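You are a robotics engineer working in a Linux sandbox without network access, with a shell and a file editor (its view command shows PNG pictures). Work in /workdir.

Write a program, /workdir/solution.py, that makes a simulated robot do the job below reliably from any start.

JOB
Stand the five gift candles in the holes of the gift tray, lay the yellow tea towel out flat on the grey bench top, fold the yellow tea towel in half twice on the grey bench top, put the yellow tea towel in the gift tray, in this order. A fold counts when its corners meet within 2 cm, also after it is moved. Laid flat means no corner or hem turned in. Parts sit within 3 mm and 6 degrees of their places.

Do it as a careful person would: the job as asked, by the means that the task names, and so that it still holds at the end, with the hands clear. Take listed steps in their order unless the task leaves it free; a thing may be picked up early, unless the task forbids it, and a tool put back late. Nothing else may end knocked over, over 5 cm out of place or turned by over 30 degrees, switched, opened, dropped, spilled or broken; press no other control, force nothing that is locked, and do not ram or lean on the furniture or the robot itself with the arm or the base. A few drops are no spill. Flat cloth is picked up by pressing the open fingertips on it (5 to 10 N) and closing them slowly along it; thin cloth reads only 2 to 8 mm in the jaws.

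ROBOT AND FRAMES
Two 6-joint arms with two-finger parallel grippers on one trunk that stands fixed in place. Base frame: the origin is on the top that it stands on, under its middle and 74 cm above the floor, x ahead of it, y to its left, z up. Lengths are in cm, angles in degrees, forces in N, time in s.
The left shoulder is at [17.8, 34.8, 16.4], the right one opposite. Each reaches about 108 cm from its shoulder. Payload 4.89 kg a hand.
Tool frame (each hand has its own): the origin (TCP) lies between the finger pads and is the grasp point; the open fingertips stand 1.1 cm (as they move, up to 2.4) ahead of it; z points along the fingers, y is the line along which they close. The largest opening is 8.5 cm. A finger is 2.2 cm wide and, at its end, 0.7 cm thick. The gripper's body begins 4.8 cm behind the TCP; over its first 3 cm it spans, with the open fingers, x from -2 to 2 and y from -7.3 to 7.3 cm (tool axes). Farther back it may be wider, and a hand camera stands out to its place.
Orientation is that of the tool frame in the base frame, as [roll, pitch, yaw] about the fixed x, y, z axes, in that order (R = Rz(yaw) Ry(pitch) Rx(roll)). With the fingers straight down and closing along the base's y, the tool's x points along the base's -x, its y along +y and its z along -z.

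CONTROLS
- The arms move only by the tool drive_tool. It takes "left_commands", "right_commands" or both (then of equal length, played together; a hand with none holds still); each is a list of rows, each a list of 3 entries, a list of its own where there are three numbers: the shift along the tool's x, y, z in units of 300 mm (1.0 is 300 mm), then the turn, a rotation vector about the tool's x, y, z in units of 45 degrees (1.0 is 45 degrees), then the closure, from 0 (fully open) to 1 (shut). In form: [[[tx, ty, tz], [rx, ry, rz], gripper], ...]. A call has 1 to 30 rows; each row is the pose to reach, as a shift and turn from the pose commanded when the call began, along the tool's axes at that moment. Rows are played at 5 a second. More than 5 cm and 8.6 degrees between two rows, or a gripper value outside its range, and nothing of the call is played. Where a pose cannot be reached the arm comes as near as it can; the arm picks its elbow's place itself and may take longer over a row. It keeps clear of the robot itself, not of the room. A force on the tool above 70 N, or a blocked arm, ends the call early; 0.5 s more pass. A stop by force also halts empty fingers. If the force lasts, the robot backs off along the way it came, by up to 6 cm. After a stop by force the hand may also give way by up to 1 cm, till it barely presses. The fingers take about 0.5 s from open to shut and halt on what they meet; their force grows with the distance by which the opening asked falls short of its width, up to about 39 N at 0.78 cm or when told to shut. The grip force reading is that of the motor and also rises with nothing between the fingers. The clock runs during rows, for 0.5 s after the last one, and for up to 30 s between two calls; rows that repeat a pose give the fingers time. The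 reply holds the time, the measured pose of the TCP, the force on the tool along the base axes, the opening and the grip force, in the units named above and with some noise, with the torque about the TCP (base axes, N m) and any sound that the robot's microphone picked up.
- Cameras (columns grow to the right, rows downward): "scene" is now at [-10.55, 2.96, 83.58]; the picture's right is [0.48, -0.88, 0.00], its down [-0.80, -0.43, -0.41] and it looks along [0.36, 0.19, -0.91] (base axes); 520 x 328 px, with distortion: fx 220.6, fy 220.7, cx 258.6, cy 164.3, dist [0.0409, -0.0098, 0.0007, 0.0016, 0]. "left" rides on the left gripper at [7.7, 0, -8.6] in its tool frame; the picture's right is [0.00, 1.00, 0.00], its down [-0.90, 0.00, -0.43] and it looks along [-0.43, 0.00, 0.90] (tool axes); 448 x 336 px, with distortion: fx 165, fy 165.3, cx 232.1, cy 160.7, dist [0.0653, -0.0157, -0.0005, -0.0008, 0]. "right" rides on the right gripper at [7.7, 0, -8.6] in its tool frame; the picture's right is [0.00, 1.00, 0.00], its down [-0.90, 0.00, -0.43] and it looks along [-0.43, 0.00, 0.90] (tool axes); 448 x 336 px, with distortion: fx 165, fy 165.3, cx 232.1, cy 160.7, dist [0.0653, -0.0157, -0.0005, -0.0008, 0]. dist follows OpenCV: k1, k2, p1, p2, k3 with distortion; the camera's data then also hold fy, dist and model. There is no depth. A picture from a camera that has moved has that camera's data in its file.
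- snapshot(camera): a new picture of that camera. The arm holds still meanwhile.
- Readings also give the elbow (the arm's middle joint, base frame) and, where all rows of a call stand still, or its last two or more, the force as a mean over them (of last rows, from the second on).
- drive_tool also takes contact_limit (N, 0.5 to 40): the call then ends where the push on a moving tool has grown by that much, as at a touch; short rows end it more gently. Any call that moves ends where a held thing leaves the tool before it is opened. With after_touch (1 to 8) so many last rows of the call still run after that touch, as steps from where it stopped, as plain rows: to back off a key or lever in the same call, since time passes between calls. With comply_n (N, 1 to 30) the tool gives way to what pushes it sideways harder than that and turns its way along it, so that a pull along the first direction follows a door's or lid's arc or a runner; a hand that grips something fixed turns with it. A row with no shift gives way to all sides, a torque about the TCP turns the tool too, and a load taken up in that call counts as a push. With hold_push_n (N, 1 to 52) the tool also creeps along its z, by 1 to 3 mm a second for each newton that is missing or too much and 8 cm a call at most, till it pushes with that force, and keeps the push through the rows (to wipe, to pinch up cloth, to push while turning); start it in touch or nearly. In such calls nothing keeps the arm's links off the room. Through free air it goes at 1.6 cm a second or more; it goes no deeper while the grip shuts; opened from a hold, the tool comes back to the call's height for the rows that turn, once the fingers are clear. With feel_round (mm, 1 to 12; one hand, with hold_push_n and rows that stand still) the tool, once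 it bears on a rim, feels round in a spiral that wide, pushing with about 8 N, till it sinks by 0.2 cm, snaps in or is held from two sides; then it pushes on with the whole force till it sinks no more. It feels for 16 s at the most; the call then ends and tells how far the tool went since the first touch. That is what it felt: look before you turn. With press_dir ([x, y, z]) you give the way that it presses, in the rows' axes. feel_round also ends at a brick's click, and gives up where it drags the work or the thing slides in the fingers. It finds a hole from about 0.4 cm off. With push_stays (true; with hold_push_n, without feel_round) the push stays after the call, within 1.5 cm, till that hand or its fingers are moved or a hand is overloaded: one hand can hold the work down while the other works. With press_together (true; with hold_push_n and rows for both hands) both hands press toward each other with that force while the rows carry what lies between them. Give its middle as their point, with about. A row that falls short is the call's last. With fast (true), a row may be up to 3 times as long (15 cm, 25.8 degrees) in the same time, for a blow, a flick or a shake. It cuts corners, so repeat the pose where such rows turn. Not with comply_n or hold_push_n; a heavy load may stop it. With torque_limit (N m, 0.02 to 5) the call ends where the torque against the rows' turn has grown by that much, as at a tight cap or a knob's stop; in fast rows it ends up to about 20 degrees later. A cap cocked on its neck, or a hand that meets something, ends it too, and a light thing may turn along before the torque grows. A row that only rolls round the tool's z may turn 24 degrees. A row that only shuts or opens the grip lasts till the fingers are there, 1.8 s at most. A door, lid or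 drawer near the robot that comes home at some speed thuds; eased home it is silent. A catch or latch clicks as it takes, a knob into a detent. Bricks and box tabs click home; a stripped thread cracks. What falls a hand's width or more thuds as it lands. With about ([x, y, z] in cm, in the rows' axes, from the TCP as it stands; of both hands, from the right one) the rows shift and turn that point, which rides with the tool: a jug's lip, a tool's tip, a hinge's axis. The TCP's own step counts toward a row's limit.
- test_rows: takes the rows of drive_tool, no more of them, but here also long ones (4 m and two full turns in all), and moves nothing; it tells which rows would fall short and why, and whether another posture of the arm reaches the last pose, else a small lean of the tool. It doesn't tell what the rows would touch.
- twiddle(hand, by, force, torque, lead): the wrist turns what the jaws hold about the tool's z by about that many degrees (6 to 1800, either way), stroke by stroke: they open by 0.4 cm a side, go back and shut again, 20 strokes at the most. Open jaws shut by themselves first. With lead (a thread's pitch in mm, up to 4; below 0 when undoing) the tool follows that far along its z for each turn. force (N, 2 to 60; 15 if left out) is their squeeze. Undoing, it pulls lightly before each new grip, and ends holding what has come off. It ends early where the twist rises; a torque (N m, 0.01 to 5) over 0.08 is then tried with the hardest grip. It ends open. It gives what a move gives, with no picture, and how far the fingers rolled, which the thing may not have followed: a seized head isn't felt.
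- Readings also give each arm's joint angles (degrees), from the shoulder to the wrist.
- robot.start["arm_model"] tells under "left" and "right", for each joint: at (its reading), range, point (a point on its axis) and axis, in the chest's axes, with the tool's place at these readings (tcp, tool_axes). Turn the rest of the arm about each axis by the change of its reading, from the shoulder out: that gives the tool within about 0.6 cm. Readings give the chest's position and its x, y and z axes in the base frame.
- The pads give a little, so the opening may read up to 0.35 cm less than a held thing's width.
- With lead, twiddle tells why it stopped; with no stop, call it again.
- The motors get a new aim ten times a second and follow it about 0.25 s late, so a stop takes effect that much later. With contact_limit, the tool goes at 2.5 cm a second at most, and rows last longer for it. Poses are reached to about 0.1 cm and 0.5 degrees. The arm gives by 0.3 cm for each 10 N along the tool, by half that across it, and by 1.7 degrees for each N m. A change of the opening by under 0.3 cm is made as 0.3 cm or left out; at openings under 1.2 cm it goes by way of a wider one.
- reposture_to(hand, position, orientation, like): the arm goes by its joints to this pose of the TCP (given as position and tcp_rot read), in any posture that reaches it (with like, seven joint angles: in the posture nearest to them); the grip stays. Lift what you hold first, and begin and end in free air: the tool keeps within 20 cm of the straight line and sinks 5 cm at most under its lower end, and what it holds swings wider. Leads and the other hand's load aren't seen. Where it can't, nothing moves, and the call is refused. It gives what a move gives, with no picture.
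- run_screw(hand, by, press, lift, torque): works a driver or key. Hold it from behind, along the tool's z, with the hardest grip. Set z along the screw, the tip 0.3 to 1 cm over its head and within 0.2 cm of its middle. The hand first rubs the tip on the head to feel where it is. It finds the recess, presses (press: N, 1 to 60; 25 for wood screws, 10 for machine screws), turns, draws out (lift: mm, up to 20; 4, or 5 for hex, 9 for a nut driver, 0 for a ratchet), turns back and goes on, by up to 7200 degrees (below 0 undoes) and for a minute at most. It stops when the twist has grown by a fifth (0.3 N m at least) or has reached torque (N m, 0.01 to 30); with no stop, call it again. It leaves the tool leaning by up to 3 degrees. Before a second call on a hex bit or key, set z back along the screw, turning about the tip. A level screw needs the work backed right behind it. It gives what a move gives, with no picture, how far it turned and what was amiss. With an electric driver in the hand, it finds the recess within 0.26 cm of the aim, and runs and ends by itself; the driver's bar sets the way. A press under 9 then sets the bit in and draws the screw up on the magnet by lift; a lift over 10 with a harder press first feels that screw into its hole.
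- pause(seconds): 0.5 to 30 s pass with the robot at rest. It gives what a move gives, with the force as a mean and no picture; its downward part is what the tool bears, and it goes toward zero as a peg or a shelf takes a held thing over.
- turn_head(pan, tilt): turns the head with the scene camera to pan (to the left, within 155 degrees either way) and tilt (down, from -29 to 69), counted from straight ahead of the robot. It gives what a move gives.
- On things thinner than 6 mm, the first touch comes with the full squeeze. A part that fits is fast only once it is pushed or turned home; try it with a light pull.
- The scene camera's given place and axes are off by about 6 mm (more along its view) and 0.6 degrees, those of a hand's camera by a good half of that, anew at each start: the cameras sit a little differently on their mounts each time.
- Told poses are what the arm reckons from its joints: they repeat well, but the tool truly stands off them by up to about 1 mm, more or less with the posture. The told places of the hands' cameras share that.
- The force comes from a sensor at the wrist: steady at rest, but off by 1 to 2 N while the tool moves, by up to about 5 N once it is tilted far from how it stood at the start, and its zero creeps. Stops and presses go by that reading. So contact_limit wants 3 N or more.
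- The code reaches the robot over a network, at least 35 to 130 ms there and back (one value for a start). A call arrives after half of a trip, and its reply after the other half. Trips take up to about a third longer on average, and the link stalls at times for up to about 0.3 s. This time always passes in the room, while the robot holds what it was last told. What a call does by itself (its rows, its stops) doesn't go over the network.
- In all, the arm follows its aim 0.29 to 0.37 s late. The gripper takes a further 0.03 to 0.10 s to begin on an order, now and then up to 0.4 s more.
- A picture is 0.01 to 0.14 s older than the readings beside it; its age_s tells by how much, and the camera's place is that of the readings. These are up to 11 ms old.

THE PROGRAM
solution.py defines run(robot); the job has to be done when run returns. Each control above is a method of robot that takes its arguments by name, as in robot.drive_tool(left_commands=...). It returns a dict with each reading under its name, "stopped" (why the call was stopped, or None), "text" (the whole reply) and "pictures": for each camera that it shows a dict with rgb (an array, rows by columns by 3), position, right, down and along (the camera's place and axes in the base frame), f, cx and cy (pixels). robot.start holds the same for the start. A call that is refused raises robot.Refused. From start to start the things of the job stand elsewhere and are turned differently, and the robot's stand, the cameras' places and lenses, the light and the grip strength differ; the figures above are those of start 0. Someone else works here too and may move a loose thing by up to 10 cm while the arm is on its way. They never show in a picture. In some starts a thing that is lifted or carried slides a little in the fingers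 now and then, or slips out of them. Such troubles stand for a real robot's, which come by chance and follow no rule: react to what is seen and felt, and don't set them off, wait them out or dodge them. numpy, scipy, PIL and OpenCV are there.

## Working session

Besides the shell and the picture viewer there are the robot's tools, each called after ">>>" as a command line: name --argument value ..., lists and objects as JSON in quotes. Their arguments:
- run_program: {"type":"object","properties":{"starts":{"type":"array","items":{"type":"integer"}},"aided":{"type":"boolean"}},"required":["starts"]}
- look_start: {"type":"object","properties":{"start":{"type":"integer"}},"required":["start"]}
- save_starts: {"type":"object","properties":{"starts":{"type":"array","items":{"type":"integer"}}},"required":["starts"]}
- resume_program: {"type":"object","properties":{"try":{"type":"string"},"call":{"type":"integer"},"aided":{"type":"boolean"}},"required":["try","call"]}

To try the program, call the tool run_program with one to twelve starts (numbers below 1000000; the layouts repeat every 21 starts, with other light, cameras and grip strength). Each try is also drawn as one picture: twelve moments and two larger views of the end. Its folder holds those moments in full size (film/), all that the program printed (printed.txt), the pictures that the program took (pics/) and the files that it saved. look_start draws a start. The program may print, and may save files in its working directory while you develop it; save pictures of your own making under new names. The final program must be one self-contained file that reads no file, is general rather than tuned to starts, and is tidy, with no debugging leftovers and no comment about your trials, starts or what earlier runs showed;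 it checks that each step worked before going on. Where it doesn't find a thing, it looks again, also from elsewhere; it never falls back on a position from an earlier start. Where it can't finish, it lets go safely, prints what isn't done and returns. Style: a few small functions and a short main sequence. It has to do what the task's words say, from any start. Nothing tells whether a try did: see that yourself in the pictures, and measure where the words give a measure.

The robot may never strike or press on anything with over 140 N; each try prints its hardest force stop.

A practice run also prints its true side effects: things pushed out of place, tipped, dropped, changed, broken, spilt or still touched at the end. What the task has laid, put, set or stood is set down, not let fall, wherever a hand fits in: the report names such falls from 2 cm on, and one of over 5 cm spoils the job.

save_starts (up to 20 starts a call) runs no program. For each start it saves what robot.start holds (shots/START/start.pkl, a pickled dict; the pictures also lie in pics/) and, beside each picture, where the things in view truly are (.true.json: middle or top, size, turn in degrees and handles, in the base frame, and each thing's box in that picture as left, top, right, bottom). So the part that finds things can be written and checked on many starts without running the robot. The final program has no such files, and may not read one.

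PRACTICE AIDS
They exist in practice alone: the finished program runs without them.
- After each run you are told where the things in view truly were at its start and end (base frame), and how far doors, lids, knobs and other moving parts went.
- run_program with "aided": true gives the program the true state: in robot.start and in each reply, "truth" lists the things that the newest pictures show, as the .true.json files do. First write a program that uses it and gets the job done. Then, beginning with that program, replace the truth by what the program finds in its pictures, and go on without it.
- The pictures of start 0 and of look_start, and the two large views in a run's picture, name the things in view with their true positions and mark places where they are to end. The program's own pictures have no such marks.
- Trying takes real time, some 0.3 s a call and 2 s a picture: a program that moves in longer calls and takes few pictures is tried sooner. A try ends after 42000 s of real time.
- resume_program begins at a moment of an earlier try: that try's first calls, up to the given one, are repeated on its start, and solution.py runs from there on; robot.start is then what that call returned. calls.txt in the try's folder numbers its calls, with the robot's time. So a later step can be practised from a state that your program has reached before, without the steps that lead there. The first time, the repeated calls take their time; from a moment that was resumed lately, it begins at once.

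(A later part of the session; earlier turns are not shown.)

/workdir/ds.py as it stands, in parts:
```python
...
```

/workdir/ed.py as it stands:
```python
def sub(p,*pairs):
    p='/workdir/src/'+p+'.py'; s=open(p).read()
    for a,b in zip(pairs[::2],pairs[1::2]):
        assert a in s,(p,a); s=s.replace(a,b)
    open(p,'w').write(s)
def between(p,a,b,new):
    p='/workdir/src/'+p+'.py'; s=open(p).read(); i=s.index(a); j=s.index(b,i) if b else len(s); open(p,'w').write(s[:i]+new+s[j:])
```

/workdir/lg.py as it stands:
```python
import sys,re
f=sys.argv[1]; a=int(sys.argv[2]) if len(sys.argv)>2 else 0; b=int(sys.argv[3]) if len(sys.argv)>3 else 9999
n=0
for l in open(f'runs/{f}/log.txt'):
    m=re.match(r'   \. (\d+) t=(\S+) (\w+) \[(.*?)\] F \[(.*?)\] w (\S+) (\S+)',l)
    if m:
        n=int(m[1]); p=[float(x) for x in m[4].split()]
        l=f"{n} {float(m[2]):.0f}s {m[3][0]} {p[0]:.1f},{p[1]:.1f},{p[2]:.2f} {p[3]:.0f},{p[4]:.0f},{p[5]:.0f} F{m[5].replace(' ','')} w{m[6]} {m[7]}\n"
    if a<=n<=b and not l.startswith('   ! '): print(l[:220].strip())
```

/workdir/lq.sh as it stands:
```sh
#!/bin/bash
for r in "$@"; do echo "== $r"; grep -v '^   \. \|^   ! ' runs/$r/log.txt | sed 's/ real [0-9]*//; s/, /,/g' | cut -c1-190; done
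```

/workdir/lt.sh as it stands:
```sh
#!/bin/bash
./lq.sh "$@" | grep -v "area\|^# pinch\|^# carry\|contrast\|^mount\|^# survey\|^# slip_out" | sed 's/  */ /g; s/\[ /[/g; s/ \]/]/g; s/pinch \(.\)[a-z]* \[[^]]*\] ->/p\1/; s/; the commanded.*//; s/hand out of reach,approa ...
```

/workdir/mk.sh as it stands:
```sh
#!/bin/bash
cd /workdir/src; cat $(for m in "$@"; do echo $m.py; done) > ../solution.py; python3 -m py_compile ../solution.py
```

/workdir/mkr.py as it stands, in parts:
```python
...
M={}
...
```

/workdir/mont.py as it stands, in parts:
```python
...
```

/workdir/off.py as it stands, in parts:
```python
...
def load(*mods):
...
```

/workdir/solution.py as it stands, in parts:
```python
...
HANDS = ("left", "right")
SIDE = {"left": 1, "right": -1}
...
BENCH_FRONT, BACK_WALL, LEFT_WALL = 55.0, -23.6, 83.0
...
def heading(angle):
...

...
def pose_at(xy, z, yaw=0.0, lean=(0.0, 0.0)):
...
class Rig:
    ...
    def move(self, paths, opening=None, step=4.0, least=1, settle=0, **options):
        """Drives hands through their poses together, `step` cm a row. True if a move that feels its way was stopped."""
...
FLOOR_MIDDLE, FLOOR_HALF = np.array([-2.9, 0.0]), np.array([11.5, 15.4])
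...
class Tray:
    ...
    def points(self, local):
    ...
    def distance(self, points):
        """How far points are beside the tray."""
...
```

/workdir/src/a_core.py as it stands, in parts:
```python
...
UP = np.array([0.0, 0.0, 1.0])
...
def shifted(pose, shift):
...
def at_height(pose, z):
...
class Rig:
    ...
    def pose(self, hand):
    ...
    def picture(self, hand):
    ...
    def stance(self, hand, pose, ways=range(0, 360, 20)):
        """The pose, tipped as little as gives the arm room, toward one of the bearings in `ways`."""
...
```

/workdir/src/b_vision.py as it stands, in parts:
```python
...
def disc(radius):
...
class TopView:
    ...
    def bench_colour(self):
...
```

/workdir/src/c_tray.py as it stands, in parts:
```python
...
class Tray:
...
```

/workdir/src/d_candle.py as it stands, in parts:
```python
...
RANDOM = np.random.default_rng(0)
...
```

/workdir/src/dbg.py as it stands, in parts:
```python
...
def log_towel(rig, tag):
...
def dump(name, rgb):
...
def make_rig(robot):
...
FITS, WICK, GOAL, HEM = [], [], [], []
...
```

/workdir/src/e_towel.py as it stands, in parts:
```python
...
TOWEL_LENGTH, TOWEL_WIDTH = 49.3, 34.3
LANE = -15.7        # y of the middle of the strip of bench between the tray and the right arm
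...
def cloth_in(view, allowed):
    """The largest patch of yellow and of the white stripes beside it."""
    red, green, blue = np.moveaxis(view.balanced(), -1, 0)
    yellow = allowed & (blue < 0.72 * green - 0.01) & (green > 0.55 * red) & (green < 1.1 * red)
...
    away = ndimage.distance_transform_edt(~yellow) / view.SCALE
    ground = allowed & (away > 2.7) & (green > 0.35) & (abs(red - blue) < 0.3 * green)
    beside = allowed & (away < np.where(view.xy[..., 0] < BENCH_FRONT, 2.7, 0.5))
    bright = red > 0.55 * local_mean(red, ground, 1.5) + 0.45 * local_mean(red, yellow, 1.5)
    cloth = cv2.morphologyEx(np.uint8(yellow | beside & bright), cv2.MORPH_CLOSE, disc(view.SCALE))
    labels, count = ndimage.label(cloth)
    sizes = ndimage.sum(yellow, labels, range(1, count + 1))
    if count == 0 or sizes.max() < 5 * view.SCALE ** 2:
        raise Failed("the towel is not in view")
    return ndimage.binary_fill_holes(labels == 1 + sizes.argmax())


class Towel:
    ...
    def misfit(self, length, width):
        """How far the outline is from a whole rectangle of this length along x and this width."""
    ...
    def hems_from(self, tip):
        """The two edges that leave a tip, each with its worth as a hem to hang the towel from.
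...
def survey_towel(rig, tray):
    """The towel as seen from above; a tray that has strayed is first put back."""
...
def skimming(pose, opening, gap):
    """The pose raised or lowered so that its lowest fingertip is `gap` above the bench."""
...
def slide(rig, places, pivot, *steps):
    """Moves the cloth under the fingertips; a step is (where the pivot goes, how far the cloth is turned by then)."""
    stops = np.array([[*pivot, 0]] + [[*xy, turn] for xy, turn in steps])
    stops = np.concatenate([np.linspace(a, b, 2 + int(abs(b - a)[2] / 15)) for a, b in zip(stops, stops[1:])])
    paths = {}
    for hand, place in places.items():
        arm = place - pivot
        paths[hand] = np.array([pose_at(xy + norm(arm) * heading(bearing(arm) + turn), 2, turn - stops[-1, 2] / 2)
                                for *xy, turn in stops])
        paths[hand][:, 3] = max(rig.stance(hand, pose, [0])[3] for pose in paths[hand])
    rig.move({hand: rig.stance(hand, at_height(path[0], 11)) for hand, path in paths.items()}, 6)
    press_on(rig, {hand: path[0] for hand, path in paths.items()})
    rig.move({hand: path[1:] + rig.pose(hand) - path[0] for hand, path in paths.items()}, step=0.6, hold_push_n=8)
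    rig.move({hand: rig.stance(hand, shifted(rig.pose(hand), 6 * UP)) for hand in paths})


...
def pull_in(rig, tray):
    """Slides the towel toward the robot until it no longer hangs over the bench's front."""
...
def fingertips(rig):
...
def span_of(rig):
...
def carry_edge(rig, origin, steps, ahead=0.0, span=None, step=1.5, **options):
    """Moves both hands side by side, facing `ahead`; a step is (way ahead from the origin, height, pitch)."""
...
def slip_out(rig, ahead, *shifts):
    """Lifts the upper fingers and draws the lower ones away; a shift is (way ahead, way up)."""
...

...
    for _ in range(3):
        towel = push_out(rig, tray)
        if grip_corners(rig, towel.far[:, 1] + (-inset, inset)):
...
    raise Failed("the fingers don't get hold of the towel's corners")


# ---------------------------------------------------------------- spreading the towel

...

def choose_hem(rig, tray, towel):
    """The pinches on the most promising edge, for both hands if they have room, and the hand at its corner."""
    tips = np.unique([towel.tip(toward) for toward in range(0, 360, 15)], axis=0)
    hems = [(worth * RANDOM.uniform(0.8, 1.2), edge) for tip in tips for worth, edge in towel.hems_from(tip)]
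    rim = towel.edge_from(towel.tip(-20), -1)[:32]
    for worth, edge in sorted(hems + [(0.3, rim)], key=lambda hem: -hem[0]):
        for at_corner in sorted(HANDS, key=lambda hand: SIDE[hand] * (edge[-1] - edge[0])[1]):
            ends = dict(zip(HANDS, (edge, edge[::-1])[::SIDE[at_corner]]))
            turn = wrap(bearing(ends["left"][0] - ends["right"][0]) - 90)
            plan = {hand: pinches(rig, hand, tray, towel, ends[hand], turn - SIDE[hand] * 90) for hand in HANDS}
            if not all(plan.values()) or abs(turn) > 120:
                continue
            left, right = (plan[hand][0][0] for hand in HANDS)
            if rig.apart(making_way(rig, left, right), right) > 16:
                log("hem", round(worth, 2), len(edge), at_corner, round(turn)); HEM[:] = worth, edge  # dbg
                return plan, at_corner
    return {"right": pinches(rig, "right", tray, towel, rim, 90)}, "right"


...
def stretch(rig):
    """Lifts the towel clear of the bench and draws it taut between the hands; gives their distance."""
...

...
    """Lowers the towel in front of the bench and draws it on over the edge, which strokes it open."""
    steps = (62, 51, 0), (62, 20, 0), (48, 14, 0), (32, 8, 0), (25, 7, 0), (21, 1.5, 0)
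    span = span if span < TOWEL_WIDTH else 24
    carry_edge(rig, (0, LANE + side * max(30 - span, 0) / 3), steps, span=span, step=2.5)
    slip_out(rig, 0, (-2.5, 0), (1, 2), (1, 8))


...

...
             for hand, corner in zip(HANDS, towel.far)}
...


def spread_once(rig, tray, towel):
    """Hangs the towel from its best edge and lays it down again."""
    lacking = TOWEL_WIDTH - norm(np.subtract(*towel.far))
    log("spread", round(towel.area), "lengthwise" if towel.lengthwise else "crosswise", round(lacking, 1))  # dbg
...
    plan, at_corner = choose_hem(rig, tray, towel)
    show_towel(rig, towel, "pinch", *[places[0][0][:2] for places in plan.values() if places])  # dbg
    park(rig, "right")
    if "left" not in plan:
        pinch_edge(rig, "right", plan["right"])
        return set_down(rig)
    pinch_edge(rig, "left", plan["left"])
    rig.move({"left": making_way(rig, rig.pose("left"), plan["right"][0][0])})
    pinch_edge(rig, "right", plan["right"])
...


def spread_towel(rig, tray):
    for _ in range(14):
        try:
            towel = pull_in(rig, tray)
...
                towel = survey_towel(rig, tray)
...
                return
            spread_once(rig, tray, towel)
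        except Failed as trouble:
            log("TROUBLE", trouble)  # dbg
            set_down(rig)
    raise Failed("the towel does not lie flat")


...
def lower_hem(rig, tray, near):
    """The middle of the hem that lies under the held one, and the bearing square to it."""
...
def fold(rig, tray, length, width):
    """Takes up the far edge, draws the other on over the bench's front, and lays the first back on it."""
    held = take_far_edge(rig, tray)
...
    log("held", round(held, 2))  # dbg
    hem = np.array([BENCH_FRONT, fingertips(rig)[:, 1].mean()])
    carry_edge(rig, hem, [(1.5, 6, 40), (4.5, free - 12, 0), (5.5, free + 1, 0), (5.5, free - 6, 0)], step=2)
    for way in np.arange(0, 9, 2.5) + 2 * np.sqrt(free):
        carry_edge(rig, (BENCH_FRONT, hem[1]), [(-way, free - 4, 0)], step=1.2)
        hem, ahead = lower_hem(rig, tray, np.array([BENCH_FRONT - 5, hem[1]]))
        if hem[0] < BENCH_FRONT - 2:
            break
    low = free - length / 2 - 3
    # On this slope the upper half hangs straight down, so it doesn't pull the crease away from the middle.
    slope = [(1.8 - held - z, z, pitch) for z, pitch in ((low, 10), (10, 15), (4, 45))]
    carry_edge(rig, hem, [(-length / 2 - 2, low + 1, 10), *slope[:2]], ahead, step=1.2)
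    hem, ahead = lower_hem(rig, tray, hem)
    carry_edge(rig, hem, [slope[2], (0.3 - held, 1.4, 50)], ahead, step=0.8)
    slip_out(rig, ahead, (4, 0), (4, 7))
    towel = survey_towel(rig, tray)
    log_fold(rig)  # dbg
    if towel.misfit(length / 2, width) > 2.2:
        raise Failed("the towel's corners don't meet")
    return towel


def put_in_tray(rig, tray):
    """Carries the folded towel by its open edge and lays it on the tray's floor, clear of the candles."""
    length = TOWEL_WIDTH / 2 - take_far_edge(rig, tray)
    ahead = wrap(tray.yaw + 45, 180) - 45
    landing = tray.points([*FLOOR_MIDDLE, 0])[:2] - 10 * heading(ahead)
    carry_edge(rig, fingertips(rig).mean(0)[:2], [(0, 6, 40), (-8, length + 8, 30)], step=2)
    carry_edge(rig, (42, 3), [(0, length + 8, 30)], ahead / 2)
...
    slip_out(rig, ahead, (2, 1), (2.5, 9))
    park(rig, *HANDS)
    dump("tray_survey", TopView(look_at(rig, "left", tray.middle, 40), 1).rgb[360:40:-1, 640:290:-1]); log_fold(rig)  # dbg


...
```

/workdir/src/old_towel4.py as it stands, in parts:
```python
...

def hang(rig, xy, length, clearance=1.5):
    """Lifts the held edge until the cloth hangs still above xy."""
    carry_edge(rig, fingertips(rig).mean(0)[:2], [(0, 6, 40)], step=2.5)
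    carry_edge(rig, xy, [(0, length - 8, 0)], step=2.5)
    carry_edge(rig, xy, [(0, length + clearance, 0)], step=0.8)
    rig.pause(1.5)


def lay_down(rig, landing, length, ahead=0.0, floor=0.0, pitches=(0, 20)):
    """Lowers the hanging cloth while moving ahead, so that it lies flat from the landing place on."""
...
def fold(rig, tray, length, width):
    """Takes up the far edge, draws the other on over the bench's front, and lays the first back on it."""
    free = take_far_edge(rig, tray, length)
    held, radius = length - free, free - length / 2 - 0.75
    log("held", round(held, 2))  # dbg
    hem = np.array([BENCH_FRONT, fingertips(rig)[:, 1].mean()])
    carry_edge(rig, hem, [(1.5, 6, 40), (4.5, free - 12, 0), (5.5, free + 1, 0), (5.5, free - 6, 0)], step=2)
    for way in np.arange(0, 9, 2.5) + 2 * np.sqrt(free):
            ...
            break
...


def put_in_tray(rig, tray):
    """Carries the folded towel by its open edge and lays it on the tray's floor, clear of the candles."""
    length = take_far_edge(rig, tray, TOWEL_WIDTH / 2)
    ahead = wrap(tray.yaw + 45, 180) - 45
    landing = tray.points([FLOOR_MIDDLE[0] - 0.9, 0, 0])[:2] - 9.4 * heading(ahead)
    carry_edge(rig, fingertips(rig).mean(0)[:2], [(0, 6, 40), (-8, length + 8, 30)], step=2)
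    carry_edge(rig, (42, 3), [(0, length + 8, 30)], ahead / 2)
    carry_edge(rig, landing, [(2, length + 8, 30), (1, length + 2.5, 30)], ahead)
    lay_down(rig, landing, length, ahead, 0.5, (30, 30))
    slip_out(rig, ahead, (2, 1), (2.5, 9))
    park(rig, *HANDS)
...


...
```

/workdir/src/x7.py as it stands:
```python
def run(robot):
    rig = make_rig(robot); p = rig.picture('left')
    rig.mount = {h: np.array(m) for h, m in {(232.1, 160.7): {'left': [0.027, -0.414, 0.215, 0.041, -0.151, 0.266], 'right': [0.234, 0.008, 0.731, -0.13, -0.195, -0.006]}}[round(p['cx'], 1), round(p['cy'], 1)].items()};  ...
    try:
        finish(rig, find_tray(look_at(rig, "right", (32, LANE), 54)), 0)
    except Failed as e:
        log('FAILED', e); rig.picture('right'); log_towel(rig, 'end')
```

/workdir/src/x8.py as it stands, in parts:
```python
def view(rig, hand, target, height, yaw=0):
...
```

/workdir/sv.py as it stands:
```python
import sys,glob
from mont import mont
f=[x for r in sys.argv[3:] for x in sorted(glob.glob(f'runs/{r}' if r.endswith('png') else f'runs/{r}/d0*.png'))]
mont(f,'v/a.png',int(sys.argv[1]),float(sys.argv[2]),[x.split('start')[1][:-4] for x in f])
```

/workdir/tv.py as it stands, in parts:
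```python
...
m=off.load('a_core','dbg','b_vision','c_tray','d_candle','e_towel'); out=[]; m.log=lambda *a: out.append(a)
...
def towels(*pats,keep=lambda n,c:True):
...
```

View /workdir/v/a.png

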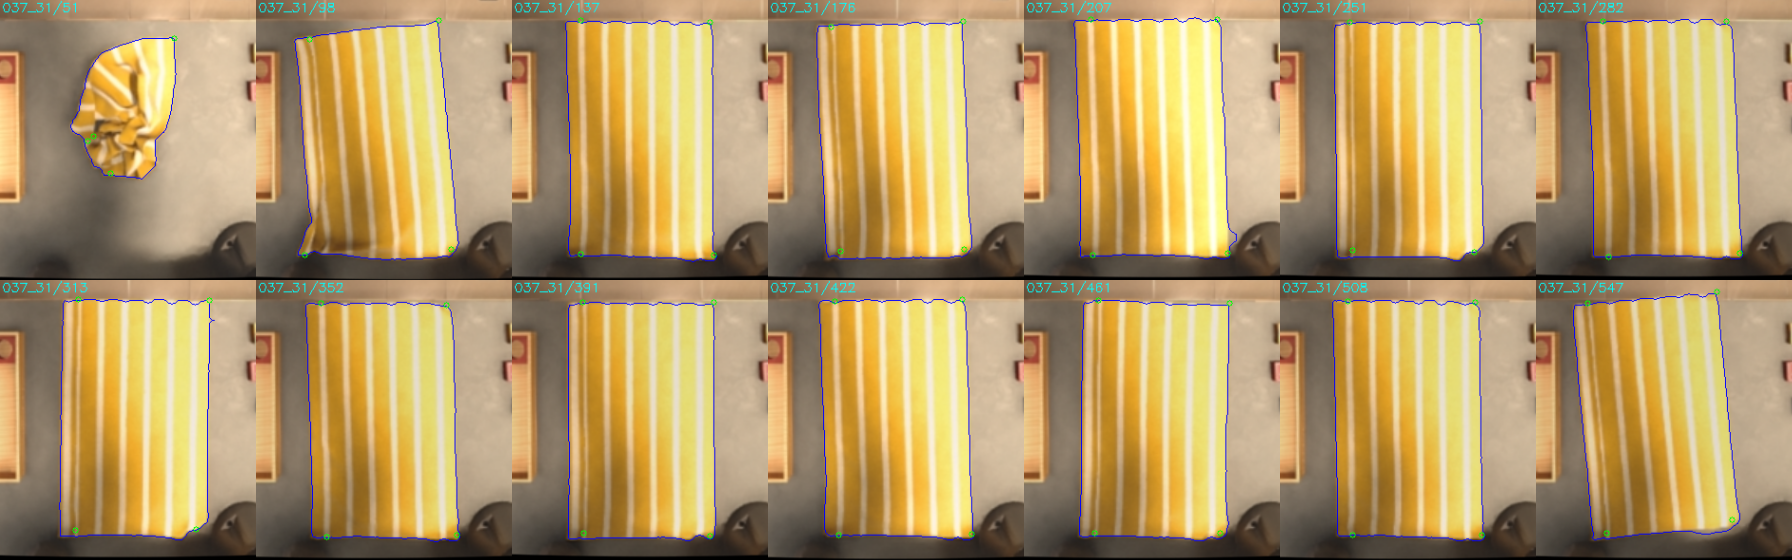

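```bash
cd /workdir; python3 - <<'E'
from ed import *
between('e_towel','def hang(','# ---------------------------------------------------------------- spreading','')
sub('e_towel','''def drag_on(rig, span, at_corner):''','''def drag_on(rig, span, side=0):''',
'LANE + SIDE[at_corner] * max(30 - span, 0) / 3','LANE + side * max(30 - span, 0) / 3',
'drag_on(rig, stretch(rig), at_corner)','drag_on(rig, stretch(rig), SIDE[at_corner])',
'''-1.5 < lacking < 3:
        length = take_far_edge(rig, tray, TOWEL_LENGTH, 1.8 + max(lacking, 0))
        hang(rig, (22, LANE), length)
        lay_down(rig, (22, LANE), length)
        return slip_out(rig, 0, (3, 2), (0, 8))
''','''-1.5 < lacking < 6:
        take_far_edge(rig, tray, 1.8 + max(lacking, 0))
        carry_edge(rig, (BENCH_FRONT, fingertips(rig)[:, 1].mean()), [(1.5, 6, 40), (7, 38, 0)], step=2.5)
        return drag_on(rig, span_of(rig))
''',
'''def take_far_edge(rig, tray, length, inset=2.6):
    """Takes the far corners by their faces; gives how much of the towel's length is left outside the jaws."""''',
'''def take_far_edge(rig, tray, inset=2.6):
    """Takes the far corners by their faces; gives how deep they are in the jaws."""''',
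'return length - (towel.far[:, 0].mean() - BENCH_FRONT - 0.25)','return towel.far[:, 0].mean() - BENCH_FRONT - 0.25',
'''    free = take_far_edge(rig, tray, length)
    held = length - free
''','''    held = take_far_edge(rig, tray)
    free = length - held
''',
'''    lower_hem(rig, tray, hem)  # dbg
''','',
'''    length = take_far_edge(rig, tray, TOWEL_WIDTH / 2)
''','''    length = TOWEL_WIDTH / 2 - take_far_edge(rig, tray)
''',
'''tray.points([FLOOR_MIDDLE[0] - 0.9, 0, 0])[:2] - 9.4 * heading(ahead)''','''tray.points([*FLOOR_MIDDLE, 0])[:2] - 10 * heading(ahead)''',
'''    carry_edge(rig, landing, [(2, length + 8, 30), (1, length + 2.5, 30)], ahead)
    lay_down(rig, landing, length, ahead, 0.5, (30, 30))
''','''    steps = (2, length + 8), (1, length + 2.5), (0, length + 2), (2, length + 0.5), (8, length - 3.5), (length - 2, 6.5), (length, 1.6)
    carry_edge(rig, landing, [(way, z, 30) for way, z in steps], ahead)
''',
'''def spread_once(''','''def smooth_corners(rig, towel):
    """Strokes outward over the far corners, which opens one that is turned up."""
    paths = {hand: [skimming(pose_at(corner - back * heading(45 * SIDE[hand]), 0, -45 * SIDE[hand]), 0, gap)
                    for back, gap in ((8, 8), (8, 0.8), (3, 0.5), (0.5, 0.3), (0, 8))]
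             for hand, corner in zip(HANDS, towel.far)}
    rig.move({hand: path[0] for hand, path in paths.items()}, 0)
    rig.move(paths, step=0.8)


def spread_once(''',
'''            towel = pull_in(rig, tray)
            if towel.misfit(TOWEL_LENGTH, TOWEL_WIDTH) < 1.3:''','''            towel = pull_in(rig, tray)
            if towel.lengthwise and towel.area > 1500 and tray.distance(towel.far[0]) > 1.5:
                smooth_corners(rig, towel)
                towel = survey_towel(rig, tray)
            if towel.misfit(TOWEL_LENGTH, TOWEL_WIDTH) < 1:''')
E
grep -n -B4 -A3 "spreading the towel" src/e_towel.py; python3 mkr.py 0 037_start31; sed -i 's/for _ in range(14):/for _ in range(6):/' solution.py; python3 -c "import ast;ast.parse(open('solution.py').read())"
```

```text
268-            return towel.far[:, 0].mean() - BENCH_FRONT - 0.25
269-    raise Failed("the fingers don't get hold of the towel's corners")
270-
271-
272:# ---------------------------------------------------------------- spreading the towel
273-
274-def pinches(rig, hand, tray, towel, edge, yaw):
275-    """The poses and strokes along an edge that leave room for one finger on the cloth and one beside it."""
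```

>>> resume_program --try "037_start31" --call 137 --aided true

```text
start 31: the program ran to its end; ended at 859 s after 251 calls; force stops 0; side effects: none; picture: runs/040_start31/film.png
truly, at the start (base frame, cm): gift tray middle [26.8, 16.3, 1.5], turned 12.0 degrees; gift candle middle [48.6, 44.0, 3.5], turned 86.0 degrees; gift candle middle [41.8, 52.4, 1.9], turned -7.0 degrees; gift candle middle [37.2, 38.1, 3.0], turned -165.0 degrees; gift candle middle [17.5, 56.4, 1.9], turned -115.0 degrees; yellow tea towel middle [40.4, -10.0, 2.1], its own corners [[28.6, -13.4, 0.1], [36.1, -7.0, 0.1], [37.3, -2.3, 0.1], [55.2, -20.2, 0.1]], 25% lying open; grey bench top top [15.7, -10.4, 0.0], turned -90.0 degrees; gift tray top [23.9, 15.7, 0.5], turned 12.0 degrees; candle board middle [35.0, 44.9, 0.5], turned 86.0 degrees
truly, at the end (base frame, cm): gift tray middle [34.1, 21.0, 1.5], turned 0.0 degrees; gift candle middle [48.6, 44.0, 3.5], turned 86.0 degrees; gift candle middle [41.8, 52.4, 1.9], turned -7.0 degrees; gift candle middle [41.2, 39.3, 1.9], turned -98.0 degrees; gift candle middle [30.1, 42.2, 3.5], turned -142.0 degrees; gift candle middle [17.5, 56.4, 1.9], turned -115.0 degrees; yellow tea towel middle [41.4, -14.2, -1.1], its own corners [[18.1, -30.5, 1.1], [20.3, -5.4, 0.1], [55.4, -0.2, -10.4], [55.2, -30.5, -10.0]], 72% lying open; grey bench top top [15.7, -10.4, 0.0], turned -90.0 degrees; gift tray top [31.2, 21.0, 0.5], turned 0.0 degrees; matchbox middle [33.8, -46.8, 0.8], turned 93.0 degrees; birthday candle pack middle [41.4, -46.8, 0.9], turned 93.0 degrees; green mailer right inner wall middle [39.5, -58.6, 0.2], turned to 0.0 degrees (shut 90.0, open 0.0); green mailer right wall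 top middle [39.5, -62.1, 0.2], turned to 0.0 degrees (shut 90.0, open 0.0); green mailer right back ear middle [30.5, -66.7, 0.2], turned to 0.0 degrees (shut 90.0, open 0.0); green mailer right lid wing middle [21.3, -67.7, 0.2], turned to 0.0 degrees (shut 90.0, open 0.0)
truly, parts that move: green mailer right inner wall turns from 90 (shut) to 0 (open) degrees: 0 at the start, 0 to 0 on the way, 0 at the end; green mailer right wall top turns from 90 (shut) to 0 (open) degrees: 0 at the start, 0 to 0 on the way, 0 at the end; green mailer right front ear turns from 90 (shut) to 0 (open) degrees: -0 at the start, -0 to -0 on the way, -0 at the end; green mailer right outer wall turns from 90 (shut) to 0 (open) degrees: -0 at the start, -0 to -0 on the way, -0 at the end; green mailer right back ear turns from 90 (shut) to 0 (open) degrees: 0 at the start, 0 to 0 on the way, 0 at the end; green mailer right lid wing turns from 90 (shut) to 0 (open) degrees: 0 at the start, 0 to 0 on the way, 0 at the end
```

```bash
cd /workdir; ./lt.sh 040_start31 | cut -c1-400; python3 sv.py 6 0.85 '040_start31/d*survey.png'
```

```text
== 040_start31 m[0.52 0.88 -3.31 -3.33] 
spread 1528 lengthwise 3.3 widths [0.21,0.21] m[0.56 0.3 -3.69 -2.91] 
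spread 1542 lengthwise 3.7 widths [0.21,0.28] m[-0.27 0.08 -3.3 -16.44] 
spread 1341 lengthwise 3.3 widths [0.21,0.21]  !! margin right -0.9 [13. -17.56 5.46 13.78 3.22 -0.01]  !! margin right -1.1 [13. -17.57 3.62 10.2 -0.15 0.28]  !! stopped in row 3 (right hand): the held thing left the tool m[0.32 0.1 -3.88 -3.67] 
spread 1520 lengthwise 3.9 widths [0.21,0.23]  !! margin right -0.1 [14.52 -17.99 5.46 13.74 3.23 0.06]  !! margin right -0.3 [14.53 -18.05 3.59 10.2 0.05 -0.29] m[0.75 0.12 -3.08 -4.51] 
spread 1524 lengthwise 3.1 widths [0.21,0.21] m[0.3 0.47 -3.99 -3.2] 
spread 1526 lengthwise 4.0 widths [0.21,0.28] 
FAILED the towel does not lie flat # end call 251 t 858.5 [[18.1,-30.5,1.1],[20.3,-5.4,0.1],[55.4,-0.2,-10.4],[55.2,-30.5,-10.0]] 0.72 2.3 
```

View /workdir/v/a.png

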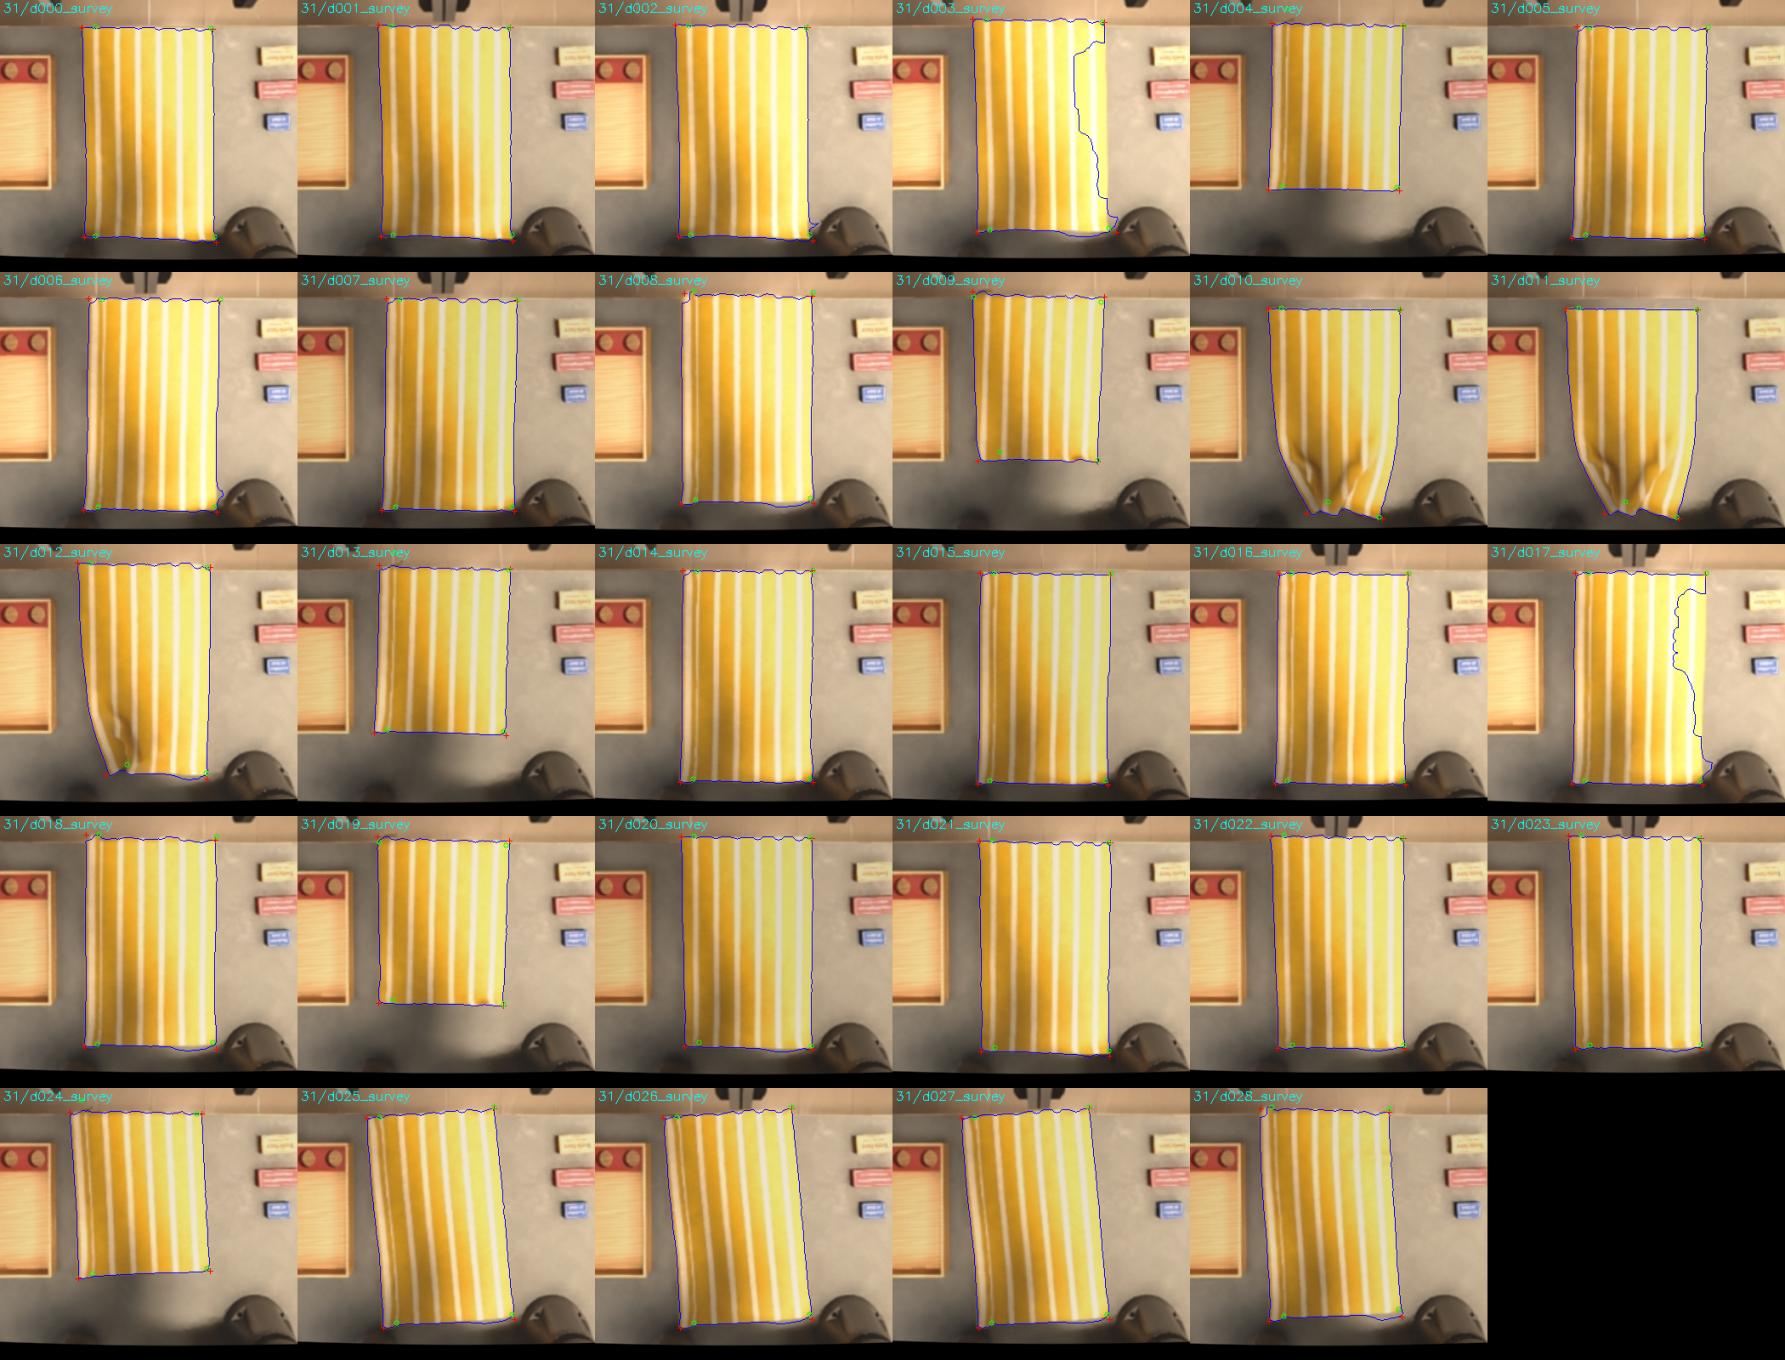

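```bash
cd /workdir; grep "^# survey" runs/040_start31/log.txt | sed -n '4p;10,11p;18p' | cut -c1-140; python3 lg.py 040_start31 84 97 | grep -v "^#\|area\|contrast"; cat > /tmp/ox.py <<'E'
import sys; sys.path.insert(0,'/workdir')
from tv import *
for i,(n,t,c,tr) in enumerate(towels('040*')):
    if i in (3,17):
        v=t.view; print(n,v.bench_colour()); r=int((42+10)*5)
        print([tuple(v.rgb[r,int((y+70)*5)].astype(int).tolist()) for y in np.arange(-20,-38,-1)])
        print([tuple(v.rgb[int((x+10)*5),int((-28+70)*5)].astype(int).tolist()) for x in np.arange(3,14,1)])
E
python3 /tmp/ox.py
```

```text
# survey call 23 t 349.4 real 669 [[8.4, -32.8, 1.0], [8.0, -4.7, 0.1], [57.4, -4.1, -0.4], [56.7, -31.2, -1.3]] 0.9 1.9
# survey call 82 t 485.1 real 921 [[17.8, -30.2, 1.2], [19.8, -7.3, 0.1], [56.2, -1.0, -10.7], [55.0, -31.0, -9.8]] 0.7 1.8
# survey call 90 t 503.8 real 949 [[4.5, -26.3, 0.9], [8.1, -14.4, 0.1], [53.7, -3.4, 0.1], [53.3, -31.2, 0.1]] 0.77 4.2
# survey call 144 t 620.2 real 1127 [[55.1, -33.4, 0.3], [55.3, -5.8, 1.2], [6.3, -4.9, 1.2], [6.4, -31.9, 1.1]] 0.88 1.3
84 490s r 24.5,-16.0,3.71 20,0,-0 F-0.2,-0.8,0.5 w6.05 0.0
85 492s r 24.0,-16.0,2.22 20,-0,-0 F1.3,-0.2,6.5 w6.07 0.8
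86 497s r 12.0,-18.7,2.25 20,0,-0 F0.5,-0.6,1.1 w6.07 0.4
87 498s r 12.0,-18.8,8.19 27,6,-0 F0.2,-1.0,0.7 w6.05 0.1
88 500s l 46.0,25.9,21.95 0,-0,-0 F0.0,-0.2,0.1 w2.99 0.0
89 504s r 53.2,-15.7,43.13 25,-0,0 F0.0,-0.9,0.5 w8.51 0.0
misfit [ -0.27   0.08  -3.3  -16.44] [0.2  0.45 0.86 0.7 ] -4.19
spread 1341 lengthwise 3.3
91 506s l 46.0,26.1,22.05 -0,0,-0 F0.1,-0.3,-0.2 w2.99 0.1
92 507s r 53.4,-15.7,43.03 25,0,0 F-0.1,-0.9,0.8 w8.51 0.1
94 511s l 45.4,-3.4,10.87 -0,0,-0 F0.1,0.0,-0.3 w6.05 0.0
94 511s r 45.1,-28.4,11.04 -0,0,-1 F-0.3,-0.2,-0.2 w5.96 0.0
95 512s l 45.4,-3.4,3.46 0,-0,-0 F0.6,0.1,0.1 w6.05 0.0
95 512s r 45.1,-28.3,3.41 0,-0,-0 F-0.4,-0.3,0.3 w5.96 0.1
96 515s l 45.4,-3.4,1.96 -0,0,-0 F0.4,-0.4,7.0 w6.07 2.1
96 515s r 45.2,-28.3,1.99 0,-0,-0 F-2.2,-0.4,7.0 w6.0 1.7
97 517s l 49.5,-3.5,1.92 0,0,0 F-3.9,-1.0,9.2 w6.12 2.2
97 517s r 49.5,-28.4,1.99 0,-0,0 F-2.6,-0.2,8.2 w6.05 1.8
```

```bash
cd /workdir; python3 - <<'E'
import cv2,numpy as np
for f in ('d003','d017','d000'):
    im=cv2.imread(f'runs/040_start31/{f}_survey.png')[...,::-1]
    P=lambda x,y:tuple(im[360-int((x+10)*5),440-int((y+70)*5)].tolist())
    print(f,[P(42,y) for y in np.arange(-20,-38,-1.4)]); print([P(x,-27) for x in range(2,14,2)],[P(60,y) for y in (0,-15,-30,-40)],[P(x,-37) for x in (12,16,20,30)])
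E
```

```text
d003 [(253, 249, 172), (254, 247, 122), (254, 252, 135), (255, 255, 239), (254, 254, 135), (255, 254, 136), (254, 253, 194), (255, 254, 202), (255, 255, 143), (230, 206, 157), (232, 206, 174), (233, 207, 174), (234, 209, 175)]
[(70, 60, 49), (72, 61, 49), (144, 126, 104), (254, 230, 109), (255, 248, 118), (253, 244, 117)] [(164, 132, 99), (213, 171, 133), (241, 198, 156), (226, 189, 150)] [(157, 140, 118), (213, 190, 160), (224, 199, 168), (233, 208, 175)]
d017 [(254, 253, 210), (251, 243, 148), (255, 250, 127), (253, 251, 156), (255, 255, 216), (255, 253, 137), (255, 253, 138), (255, 255, 230), (253, 251, 160), (254, 252, 141), (231, 205, 168), (230, 204, 172), (231, 206, 173)]
[(68, 58, 48), (74, 63, 51), (236, 173, 58), (254, 235, 106), (255, 248, 124), (255, 247, 124)] [(165, 132, 99), (149, 129, 108), (229, 188, 146), (227, 185, 140)] [(162, 145, 123), (213, 190, 160), (222, 197, 166), (230, 205, 174)]
d000 [(248, 235, 169), (248, 231, 113), (247, 233, 121), (249, 240, 221), (247, 238, 128), (249, 239, 129), (248, 239, 179), (248, 239, 189), (246, 236, 128), (211, 187, 147), (215, 191, 162), (216, 192, 161), (217, 193, 162)]
[(62, 52, 42), (66, 56, 46), (245, 178, 56), (255, 221, 96), (254, 228, 111), (254, 230, 113)] [(154, 124, 93), (196, 157, 121), (214, 174, 135), (182, 151, 118)] [(157, 140, 119), (199, 177, 149), (207, 185, 155), (215, 193, 162)]
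```

```bash
cd /workdir; python3 - <<'E'
from ed import *
sub('e_towel','''    yellow = allowed & (blue < 0.72 * green - 0.01) & (green > 0.55 * red) & (green < 1.1 * red)
    yellow = ndimage.binary_opening(yellow, disc(1))
''','''    glaring = (view.rgb[..., :2].min(-1) > 240) & (blue < 0.8 * green)
    yellow = glaring | (blue < 0.72 * green - 0.01) & (green > 0.55 * red) & (green < 1.1 * red)
    yellow = ndimage.binary_opening(allowed & yellow, disc(1))
''',
'''at_height(path[0], 11)) for hand, path in paths.items()}, 6)''','''at_height(path[0], 11)) for hand, path in paths.items()}, 5.5)''',
'''    rig.move({hand: rig.stance(hand, shifted(rig.pose(hand), 6 * UP)) for hand in paths})''',
'''    rig.move({hand: [shifted(rig.pose(hand), UP), rig.stance(hand, shifted(rig.pose(hand), 6 * UP))] for hand in paths}, 6.5, least=4)''',
'''def choose_hem(rig, tray, towel):''','''def choose_hem(rig, tray, towel, long_only):''',
'''for worth, edge in towel.hems_from(tip)]''','''for worth, edge in towel.hems_from(tip)[:2 - long_only]]''',
'''    if towel.lengthwise and towel.area > 1200 and -1.5 < lacking < 6:''','''    nearly_flat = bool(towel.lengthwise and towel.area > 1200)
    if nearly_flat and -1.5 < lacking < RANDOM.uniform(1, 3):''',
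'choose_hem(rig, tray, towel)\n','choose_hem(rig, tray, towel, long_only=nearly_flat)\n')
E
cat /tmp/ch.py; cat > /tmp/ch2.py <<'E'
import sys; sys.path.insert(0,'/workdir')
from tv import *
import dry,types
rig=m.make_rig(types.SimpleNamespace(start=pickle.load(open('/workdir/shots/0/start.pkl','rb')),Refused=Exception))
for n,t,c,tr in towels('037*','036*'):
    lack=34.3-np.linalg.norm(t.far[0]-t.far[1])
    if t.lengthwise and t.area>1250 and lack>1.5 and t.far[:,0].max()<56:
        o=[]
        for k in range(3):
            plan,h=m.choose_hem(rig,tr,t,True); o.append(f"{m.HEM[0]:.1f}{h[0]} "+' '.join(str(p[0][0][:2].round()) for p in plan.values() if p))
        print(n,round(t.area),round(lack,1),round(34.3-np.linalg.norm(t.near[0]-t.near[1]),1),' | '.join(o))
E
python3 /tmp/ch2.py
```

```text
import sys,os; sys.path.insert(0,'/workdir')
from inter import gap,Kin
from tv import *
rig=m.make_rig(Kin()); last=None; ims=[]; import time
for n,t,c,tr in towels('032_start[019]','032_start11','036*'):
    if last is not None and abs(c-last).max()<.2: continue
    last=c; d=np.linalg.norm(c-np.roll(c,1,0),axis=1); far=np.linalg.norm(np.subtract(*t.far))
    if d.sum()<160 and d.min()>4 and (t.tip(0)[0]<55.6 or t.tip(180)[0]<5.8) and not (t.lengthwise and t.area>1200 and -3.2<far-34.3<1.5):
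        try: plan,h=m.choose_hem(rig,tr,t)
        except m.Failed: print(n,'none'); ims.append(draw(n,t,c)); continue
        g=gap(m.making_way(rig,plan["left"][0][0],plan["right"][0][0]),plan["right"][0][0]) if len(plan)>1 else (-9,)
        if g[0]<5: print(n,g)
        ims.append(draw(n+f' {m.HEM[0]:.2f}',t,c,[(plan[k][0][0][:2],k[0].upper() if k==h else k[0]) for k in plan]))
print(len(ims)); sheet(ims[:63],9,0.7)
037_31/98 1488 3.9 0.7 2.1l [51.  1.] [29. -1.] | 1.9l [51.  1.] [29. -1.] | 2.0l [51.  1.] [30. -1.]
037_31/137 1516 3.5 3.3 1.0l [53. -3.] [32. -3.] | 0.9l [ 54. -31.] [ 32. -31.] | 1.1l [54. -3.] [33. -3.]
037_31/176 1522 3.6 3.6 2.1l [53. -2.] [31. -2.] | 2.1l [53. -2.] [31. -2.] | 1.8l [52. -1.] [30. -2.]
037_31/251 1527 3.5 3.3 2.0l [53. -3.] [31. -3.] | 1.7l [54. -3.] [32. -3.] | 2.0l [53. -3.] [31. -3.]
037_31/282 1536 3.5 2.9 1.1l [53. -2.] [33. -3.] | 1.1l [53. -2.] [33. -3.] | 1.1l [53. -2.] [33. -3.]
037_31/313 1542 3.5 3.1 1.7l [54. -4.] [33. -4.] | 1.9l [53. -4.] [32. -4.] | 1.6l [54. -4.] [33. -4.]
037_31/344 1536 3.6 2.8 1.1l [54. -2.] [33. -2.] | 1.1l [53. -2.] [32. -3.] | 1.1l [54. -2.] [33. -2.]
037_31/352 1527 3.7 3.1 1.1l [54. -2.] [33. -2.] | 1.1l [54. -2.] [32. -2.] | 1.1l [53. -2.] [32. -2.]
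037_31/383 1535 3.7 3.1 1.4l [53. -3.] [32. -3.] | 1.7l [53. -3.] [32. -3.] | 1.4l [54. -3.] [32. -3.]
037_31/391 1529 3.7 3.3 1.6l [53. -3.] [31. -3.] | 1.8l [53. -3.] [31. -3.] | 1.5l [53. -3.] [31. -3.]
037_31/422 1540 3.5 2.9 1.0l [54. -2.] [33. -3.] | 1.0l [54. -2.] [33. -3.] | 1.0l [54. -2.] [33. -3.]
037_31/461 1528 3.7 3.1 1.5l [54. -4.] [32. -3.] | 1.5l [54. -4.] [32. -3.] | 1.4l [54. -4.] [32. -3.]
037_31/508 1533 3.3 3.5 1.0l [53. -2.] [33. -3.] | 1.1l [53. -2.] [33. -3.] | 1.0l [53. -2.] [33. -3.]
036_43/341 1251 5.7 2.1 0.8l [47. -8.] [25. -6.] | 0.9l [47. -8.] [25. -6.] | 1.0l [47. -8.] [25. -6.]
036_50/239 1261 8.2 1.2 1.1l [ 53. -22.] [ 31. -26.] | 1.1l [ 53. -22.] [ 31. -26.] | 1.1l [ 52. -22.] [ 30. -26.]
036_50/360 1281 2.3 0.0 2.1l [47. -8.] [26. -5.] | 2.2l [47. -8.] [26. -5.] | 2.0l [47. -8.] [26. -5.]
```

```bash
cd /workdir; ./lq.sh 037_start31 | grep -A1 "^# survey call 1[5-7]" | cut -c1-150; cat > src/x12.py <<'E'
def run(robot):
    rig = make_rig(robot)
    rig.mount = {h: np.array(m) for h, m in {'left': [0.027, -0.414, 0.215, 0.041, -0.151, 0.266], 'right': [0.234, 0.008, 0.731, -0.13, -0.195, -0.006]}.items()}
    tray = Tray((34.1, 21), 0)
    def look(tag):
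        dump(tag, rig.picture('right')['rgb'][60:260, 100:300]); log_towel(rig, tag); dump(tag + '_l', rig.picture('left')['rgb'])
    towel = survey_towel(rig, tray)
    far, near = towel.far[0], towel.near[0]
    at = lambda x, out, gap: skimming(pose_at((x, np.interp(x, (near[0], far[0]), (near[1], far[1])) + out), 0, 0), 0, gap)
    x0 = near[0] + 1.5
    rig.move({'left': at(x0, -6, 8)}, 0)
    rig.move({'left': [at(x0, -6, 0.4), at(x0, -1, 0.4)]}, step=0.8); look('half')
    rig.move({'left': [at(x0, 1.8, 0.4)]}, step=0.8); look('swept')
    rig.move({'left': [at(x0 + 12, 1.8, 0.4)]}, step=0.8); look('zip')
    rig.move({'left': [at(x0 + 24, 1.8, 0.4)]}, step=0.8); look('zip')
    rig.move({'left': [at(57, 1.8, 0.4), at(57, 1.8, 8)]}, step=0.8); look('end')
    survey_towel(rig, tray)
E
./mk.sh a_core dbg b_vision c_tray d_candle d_handle d_room e_towel f_main x12
```

```text
# survey call 160 t 366.7 [[56.4,-28.5,-10.9],[59.4,-1.1,-9.6],[19.0,-2.4,2.5],[19.3,-28.4,1.0]] 0.72 2.5
  area 1189 [56.12  2.11] [ 56.42 -28.76] [16.92  0.8 ] [ 18.1 -29.7]
--
# survey call 168 t 385.6 [[56.6,-30.7,0.2],[55.2,-2.9,1.3],[7.8,-5.5,2.4],[8.4,-31.5,1.0]] 0.9 2.4
  area 1520 [55.05 -0.08] [ 56.27 -30.44] [ 6.22 -2.56] [  7.12 -33.12]
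--
# survey call 176 t 401.3 [[55.6,-31.0,0.3],[54.5,-3.1,1.3],[7.2,-5.2,2.4],[7.5,-31.3,1.0]] 0.9 2.4
  area 1518 [54.59 -0.32] [ 55.26 -30.76] [ 5.49 -2.28] [  6.14 -32.9 ]
```

>>> resume_program --try "037_start31" --call 160 --aided true

```text
start 31: the program ran to its end; ended at 398 s after 22 calls; force stops 0; side effects: none; picture: runs/041_start31/film.png
truly, at the start (base frame, cm): gift tray middle [26.8, 16.3, 1.5], turned 12.0 degrees; gift candle middle [48.6, 44.0, 3.5], turned 86.0 degrees; gift candle middle [41.8, 52.4, 1.9], turned -7.0 degrees; gift candle middle [37.2, 38.1, 3.0], turned -165.0 degrees; gift candle middle [17.5, 56.4, 1.9], turned -115.0 degrees; yellow tea towel middle [40.4, -10.0, 2.1], its own corners [[28.6, -13.4, 0.1], [36.1, -7.0, 0.1], [37.3, -2.3, 0.1], [55.2, -20.2, 0.1]], 25% lying open; grey bench top top [15.7, -10.4, 0.0], turned -90.0 degrees; gift tray top [23.9, 15.7, 0.5], turned 12.0 degrees; candle board middle [35.0, 44.9, 0.5], turned 86.0 degrees
truly, at the end (base frame, cm): gift tray middle [34.1, 21.0, 1.5], turned 0.0 degrees; gift candle middle [48.6, 44.0, 3.5], turned 86.0 degrees; gift candle middle [41.8, 52.4, 1.9], turned -7.0 degrees; gift candle middle [41.2, 39.3, 1.9], turned -98.0 degrees; gift candle middle [30.1, 42.2, 3.5], turned -142.0 degrees; gift candle middle [17.5, 56.4, 1.9], turned -115.0 degrees; yellow tea towel middle [42.5, -11.8, -1.0], its own corners [[56.2, -28.6, -10.9], [59.4, -1.0, -9.6], [34.6, 4.5, 0.2], [20.1, -23.4, 1.0]], 63% lying open; grey bench top top [15.7, -10.4, 0.0], turned -90.0 degrees; gift tray top [31.2, 21.0, 0.5], turned 0.0 degrees; candle board middle [35.0, 44.9, 0.5], turned 86.0 degrees
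truly, parts that move: green mailer right inner wall turns from 90 (shut) to 0 (open) degrees: 0 at the start, 0 to 0 on the way, 0 at the end; green mailer right wall top turns from 90 (shut) to 0 (open) degrees: 0 at the start, 0 to 0 on the way, 0 at the end; green mailer right front ear turns from 90 (shut) to 0 (open) degrees: -0 at the start, -0 to -0 on the way, -0 at the end; green mailer right outer wall turns from 90 (shut) to 0 (open) degrees: -0 at the start, -0 to -0 on the way, -0 at the end; green mailer right lid wing turns from 90 (shut) to 0 (open) degrees: 0 at the start, 0 to 0 on the way, 0 at the end; green mailer right back ear turns from 90 (shut) to 0 (open) degrees: 0 at the start, 0 to 0 on the way, 0 at the end
```

```bash
cd /workdir; ./lq.sh 041_start31 | grep "^#\|!!" | cut -c1-140; python3 sv.py 4 0.9 '041_start31/d*survey.png' '041_start31/d*_l.png'
```

```text
# survey call 3 t 369.7 [[56.4,-28.5,-10.9],[59.4,-1.1,-9.6],[19.0,-2.4,2.5],[19.3,-28.4,1.0]] 0.72 2.5
# half call 6 t 377.3 [[56.4,-28.6,-10.9],[59.4,-1.1,-9.6],[19.2,2.4,2.3],[19.3,-28.2,1.0]] 0.72 2.3
# swept call 9 t 378.9 [[56.3,-28.6,-10.8],[59.4,-1.1,-9.6],[20.2,4.9,1.1],[19.3,-27.7,1.0]] 0.72 2.8
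# zip call 12 t 382.9 [[56.3,-28.6,-10.8],[59.4,-1.0,-9.6],[33.3,4.6,0.1],[19.9,-24.1,1.0]] 0.64 4.0
# zip call 15 t 386.7 [[56.2,-28.6,-10.9],[59.4,-1.0,-9.6],[34.6,4.5,0.2],[20.1,-23.4,1.0]] 0.63 3.6
# end call 18 t 393.4 [[56.2,-28.6,-10.9],[59.4,-1.0,-9.6],[34.6,4.5,0.2],[20.1,-23.4,1.0]] 0.63 3.6
# survey call 22 t 397.7 [[56.2,-28.6,-10.9],[59.4,-1.0,-9.6],[34.6,4.5,0.2],[20.1,-23.4,1.0]] 0.63 3.6
```

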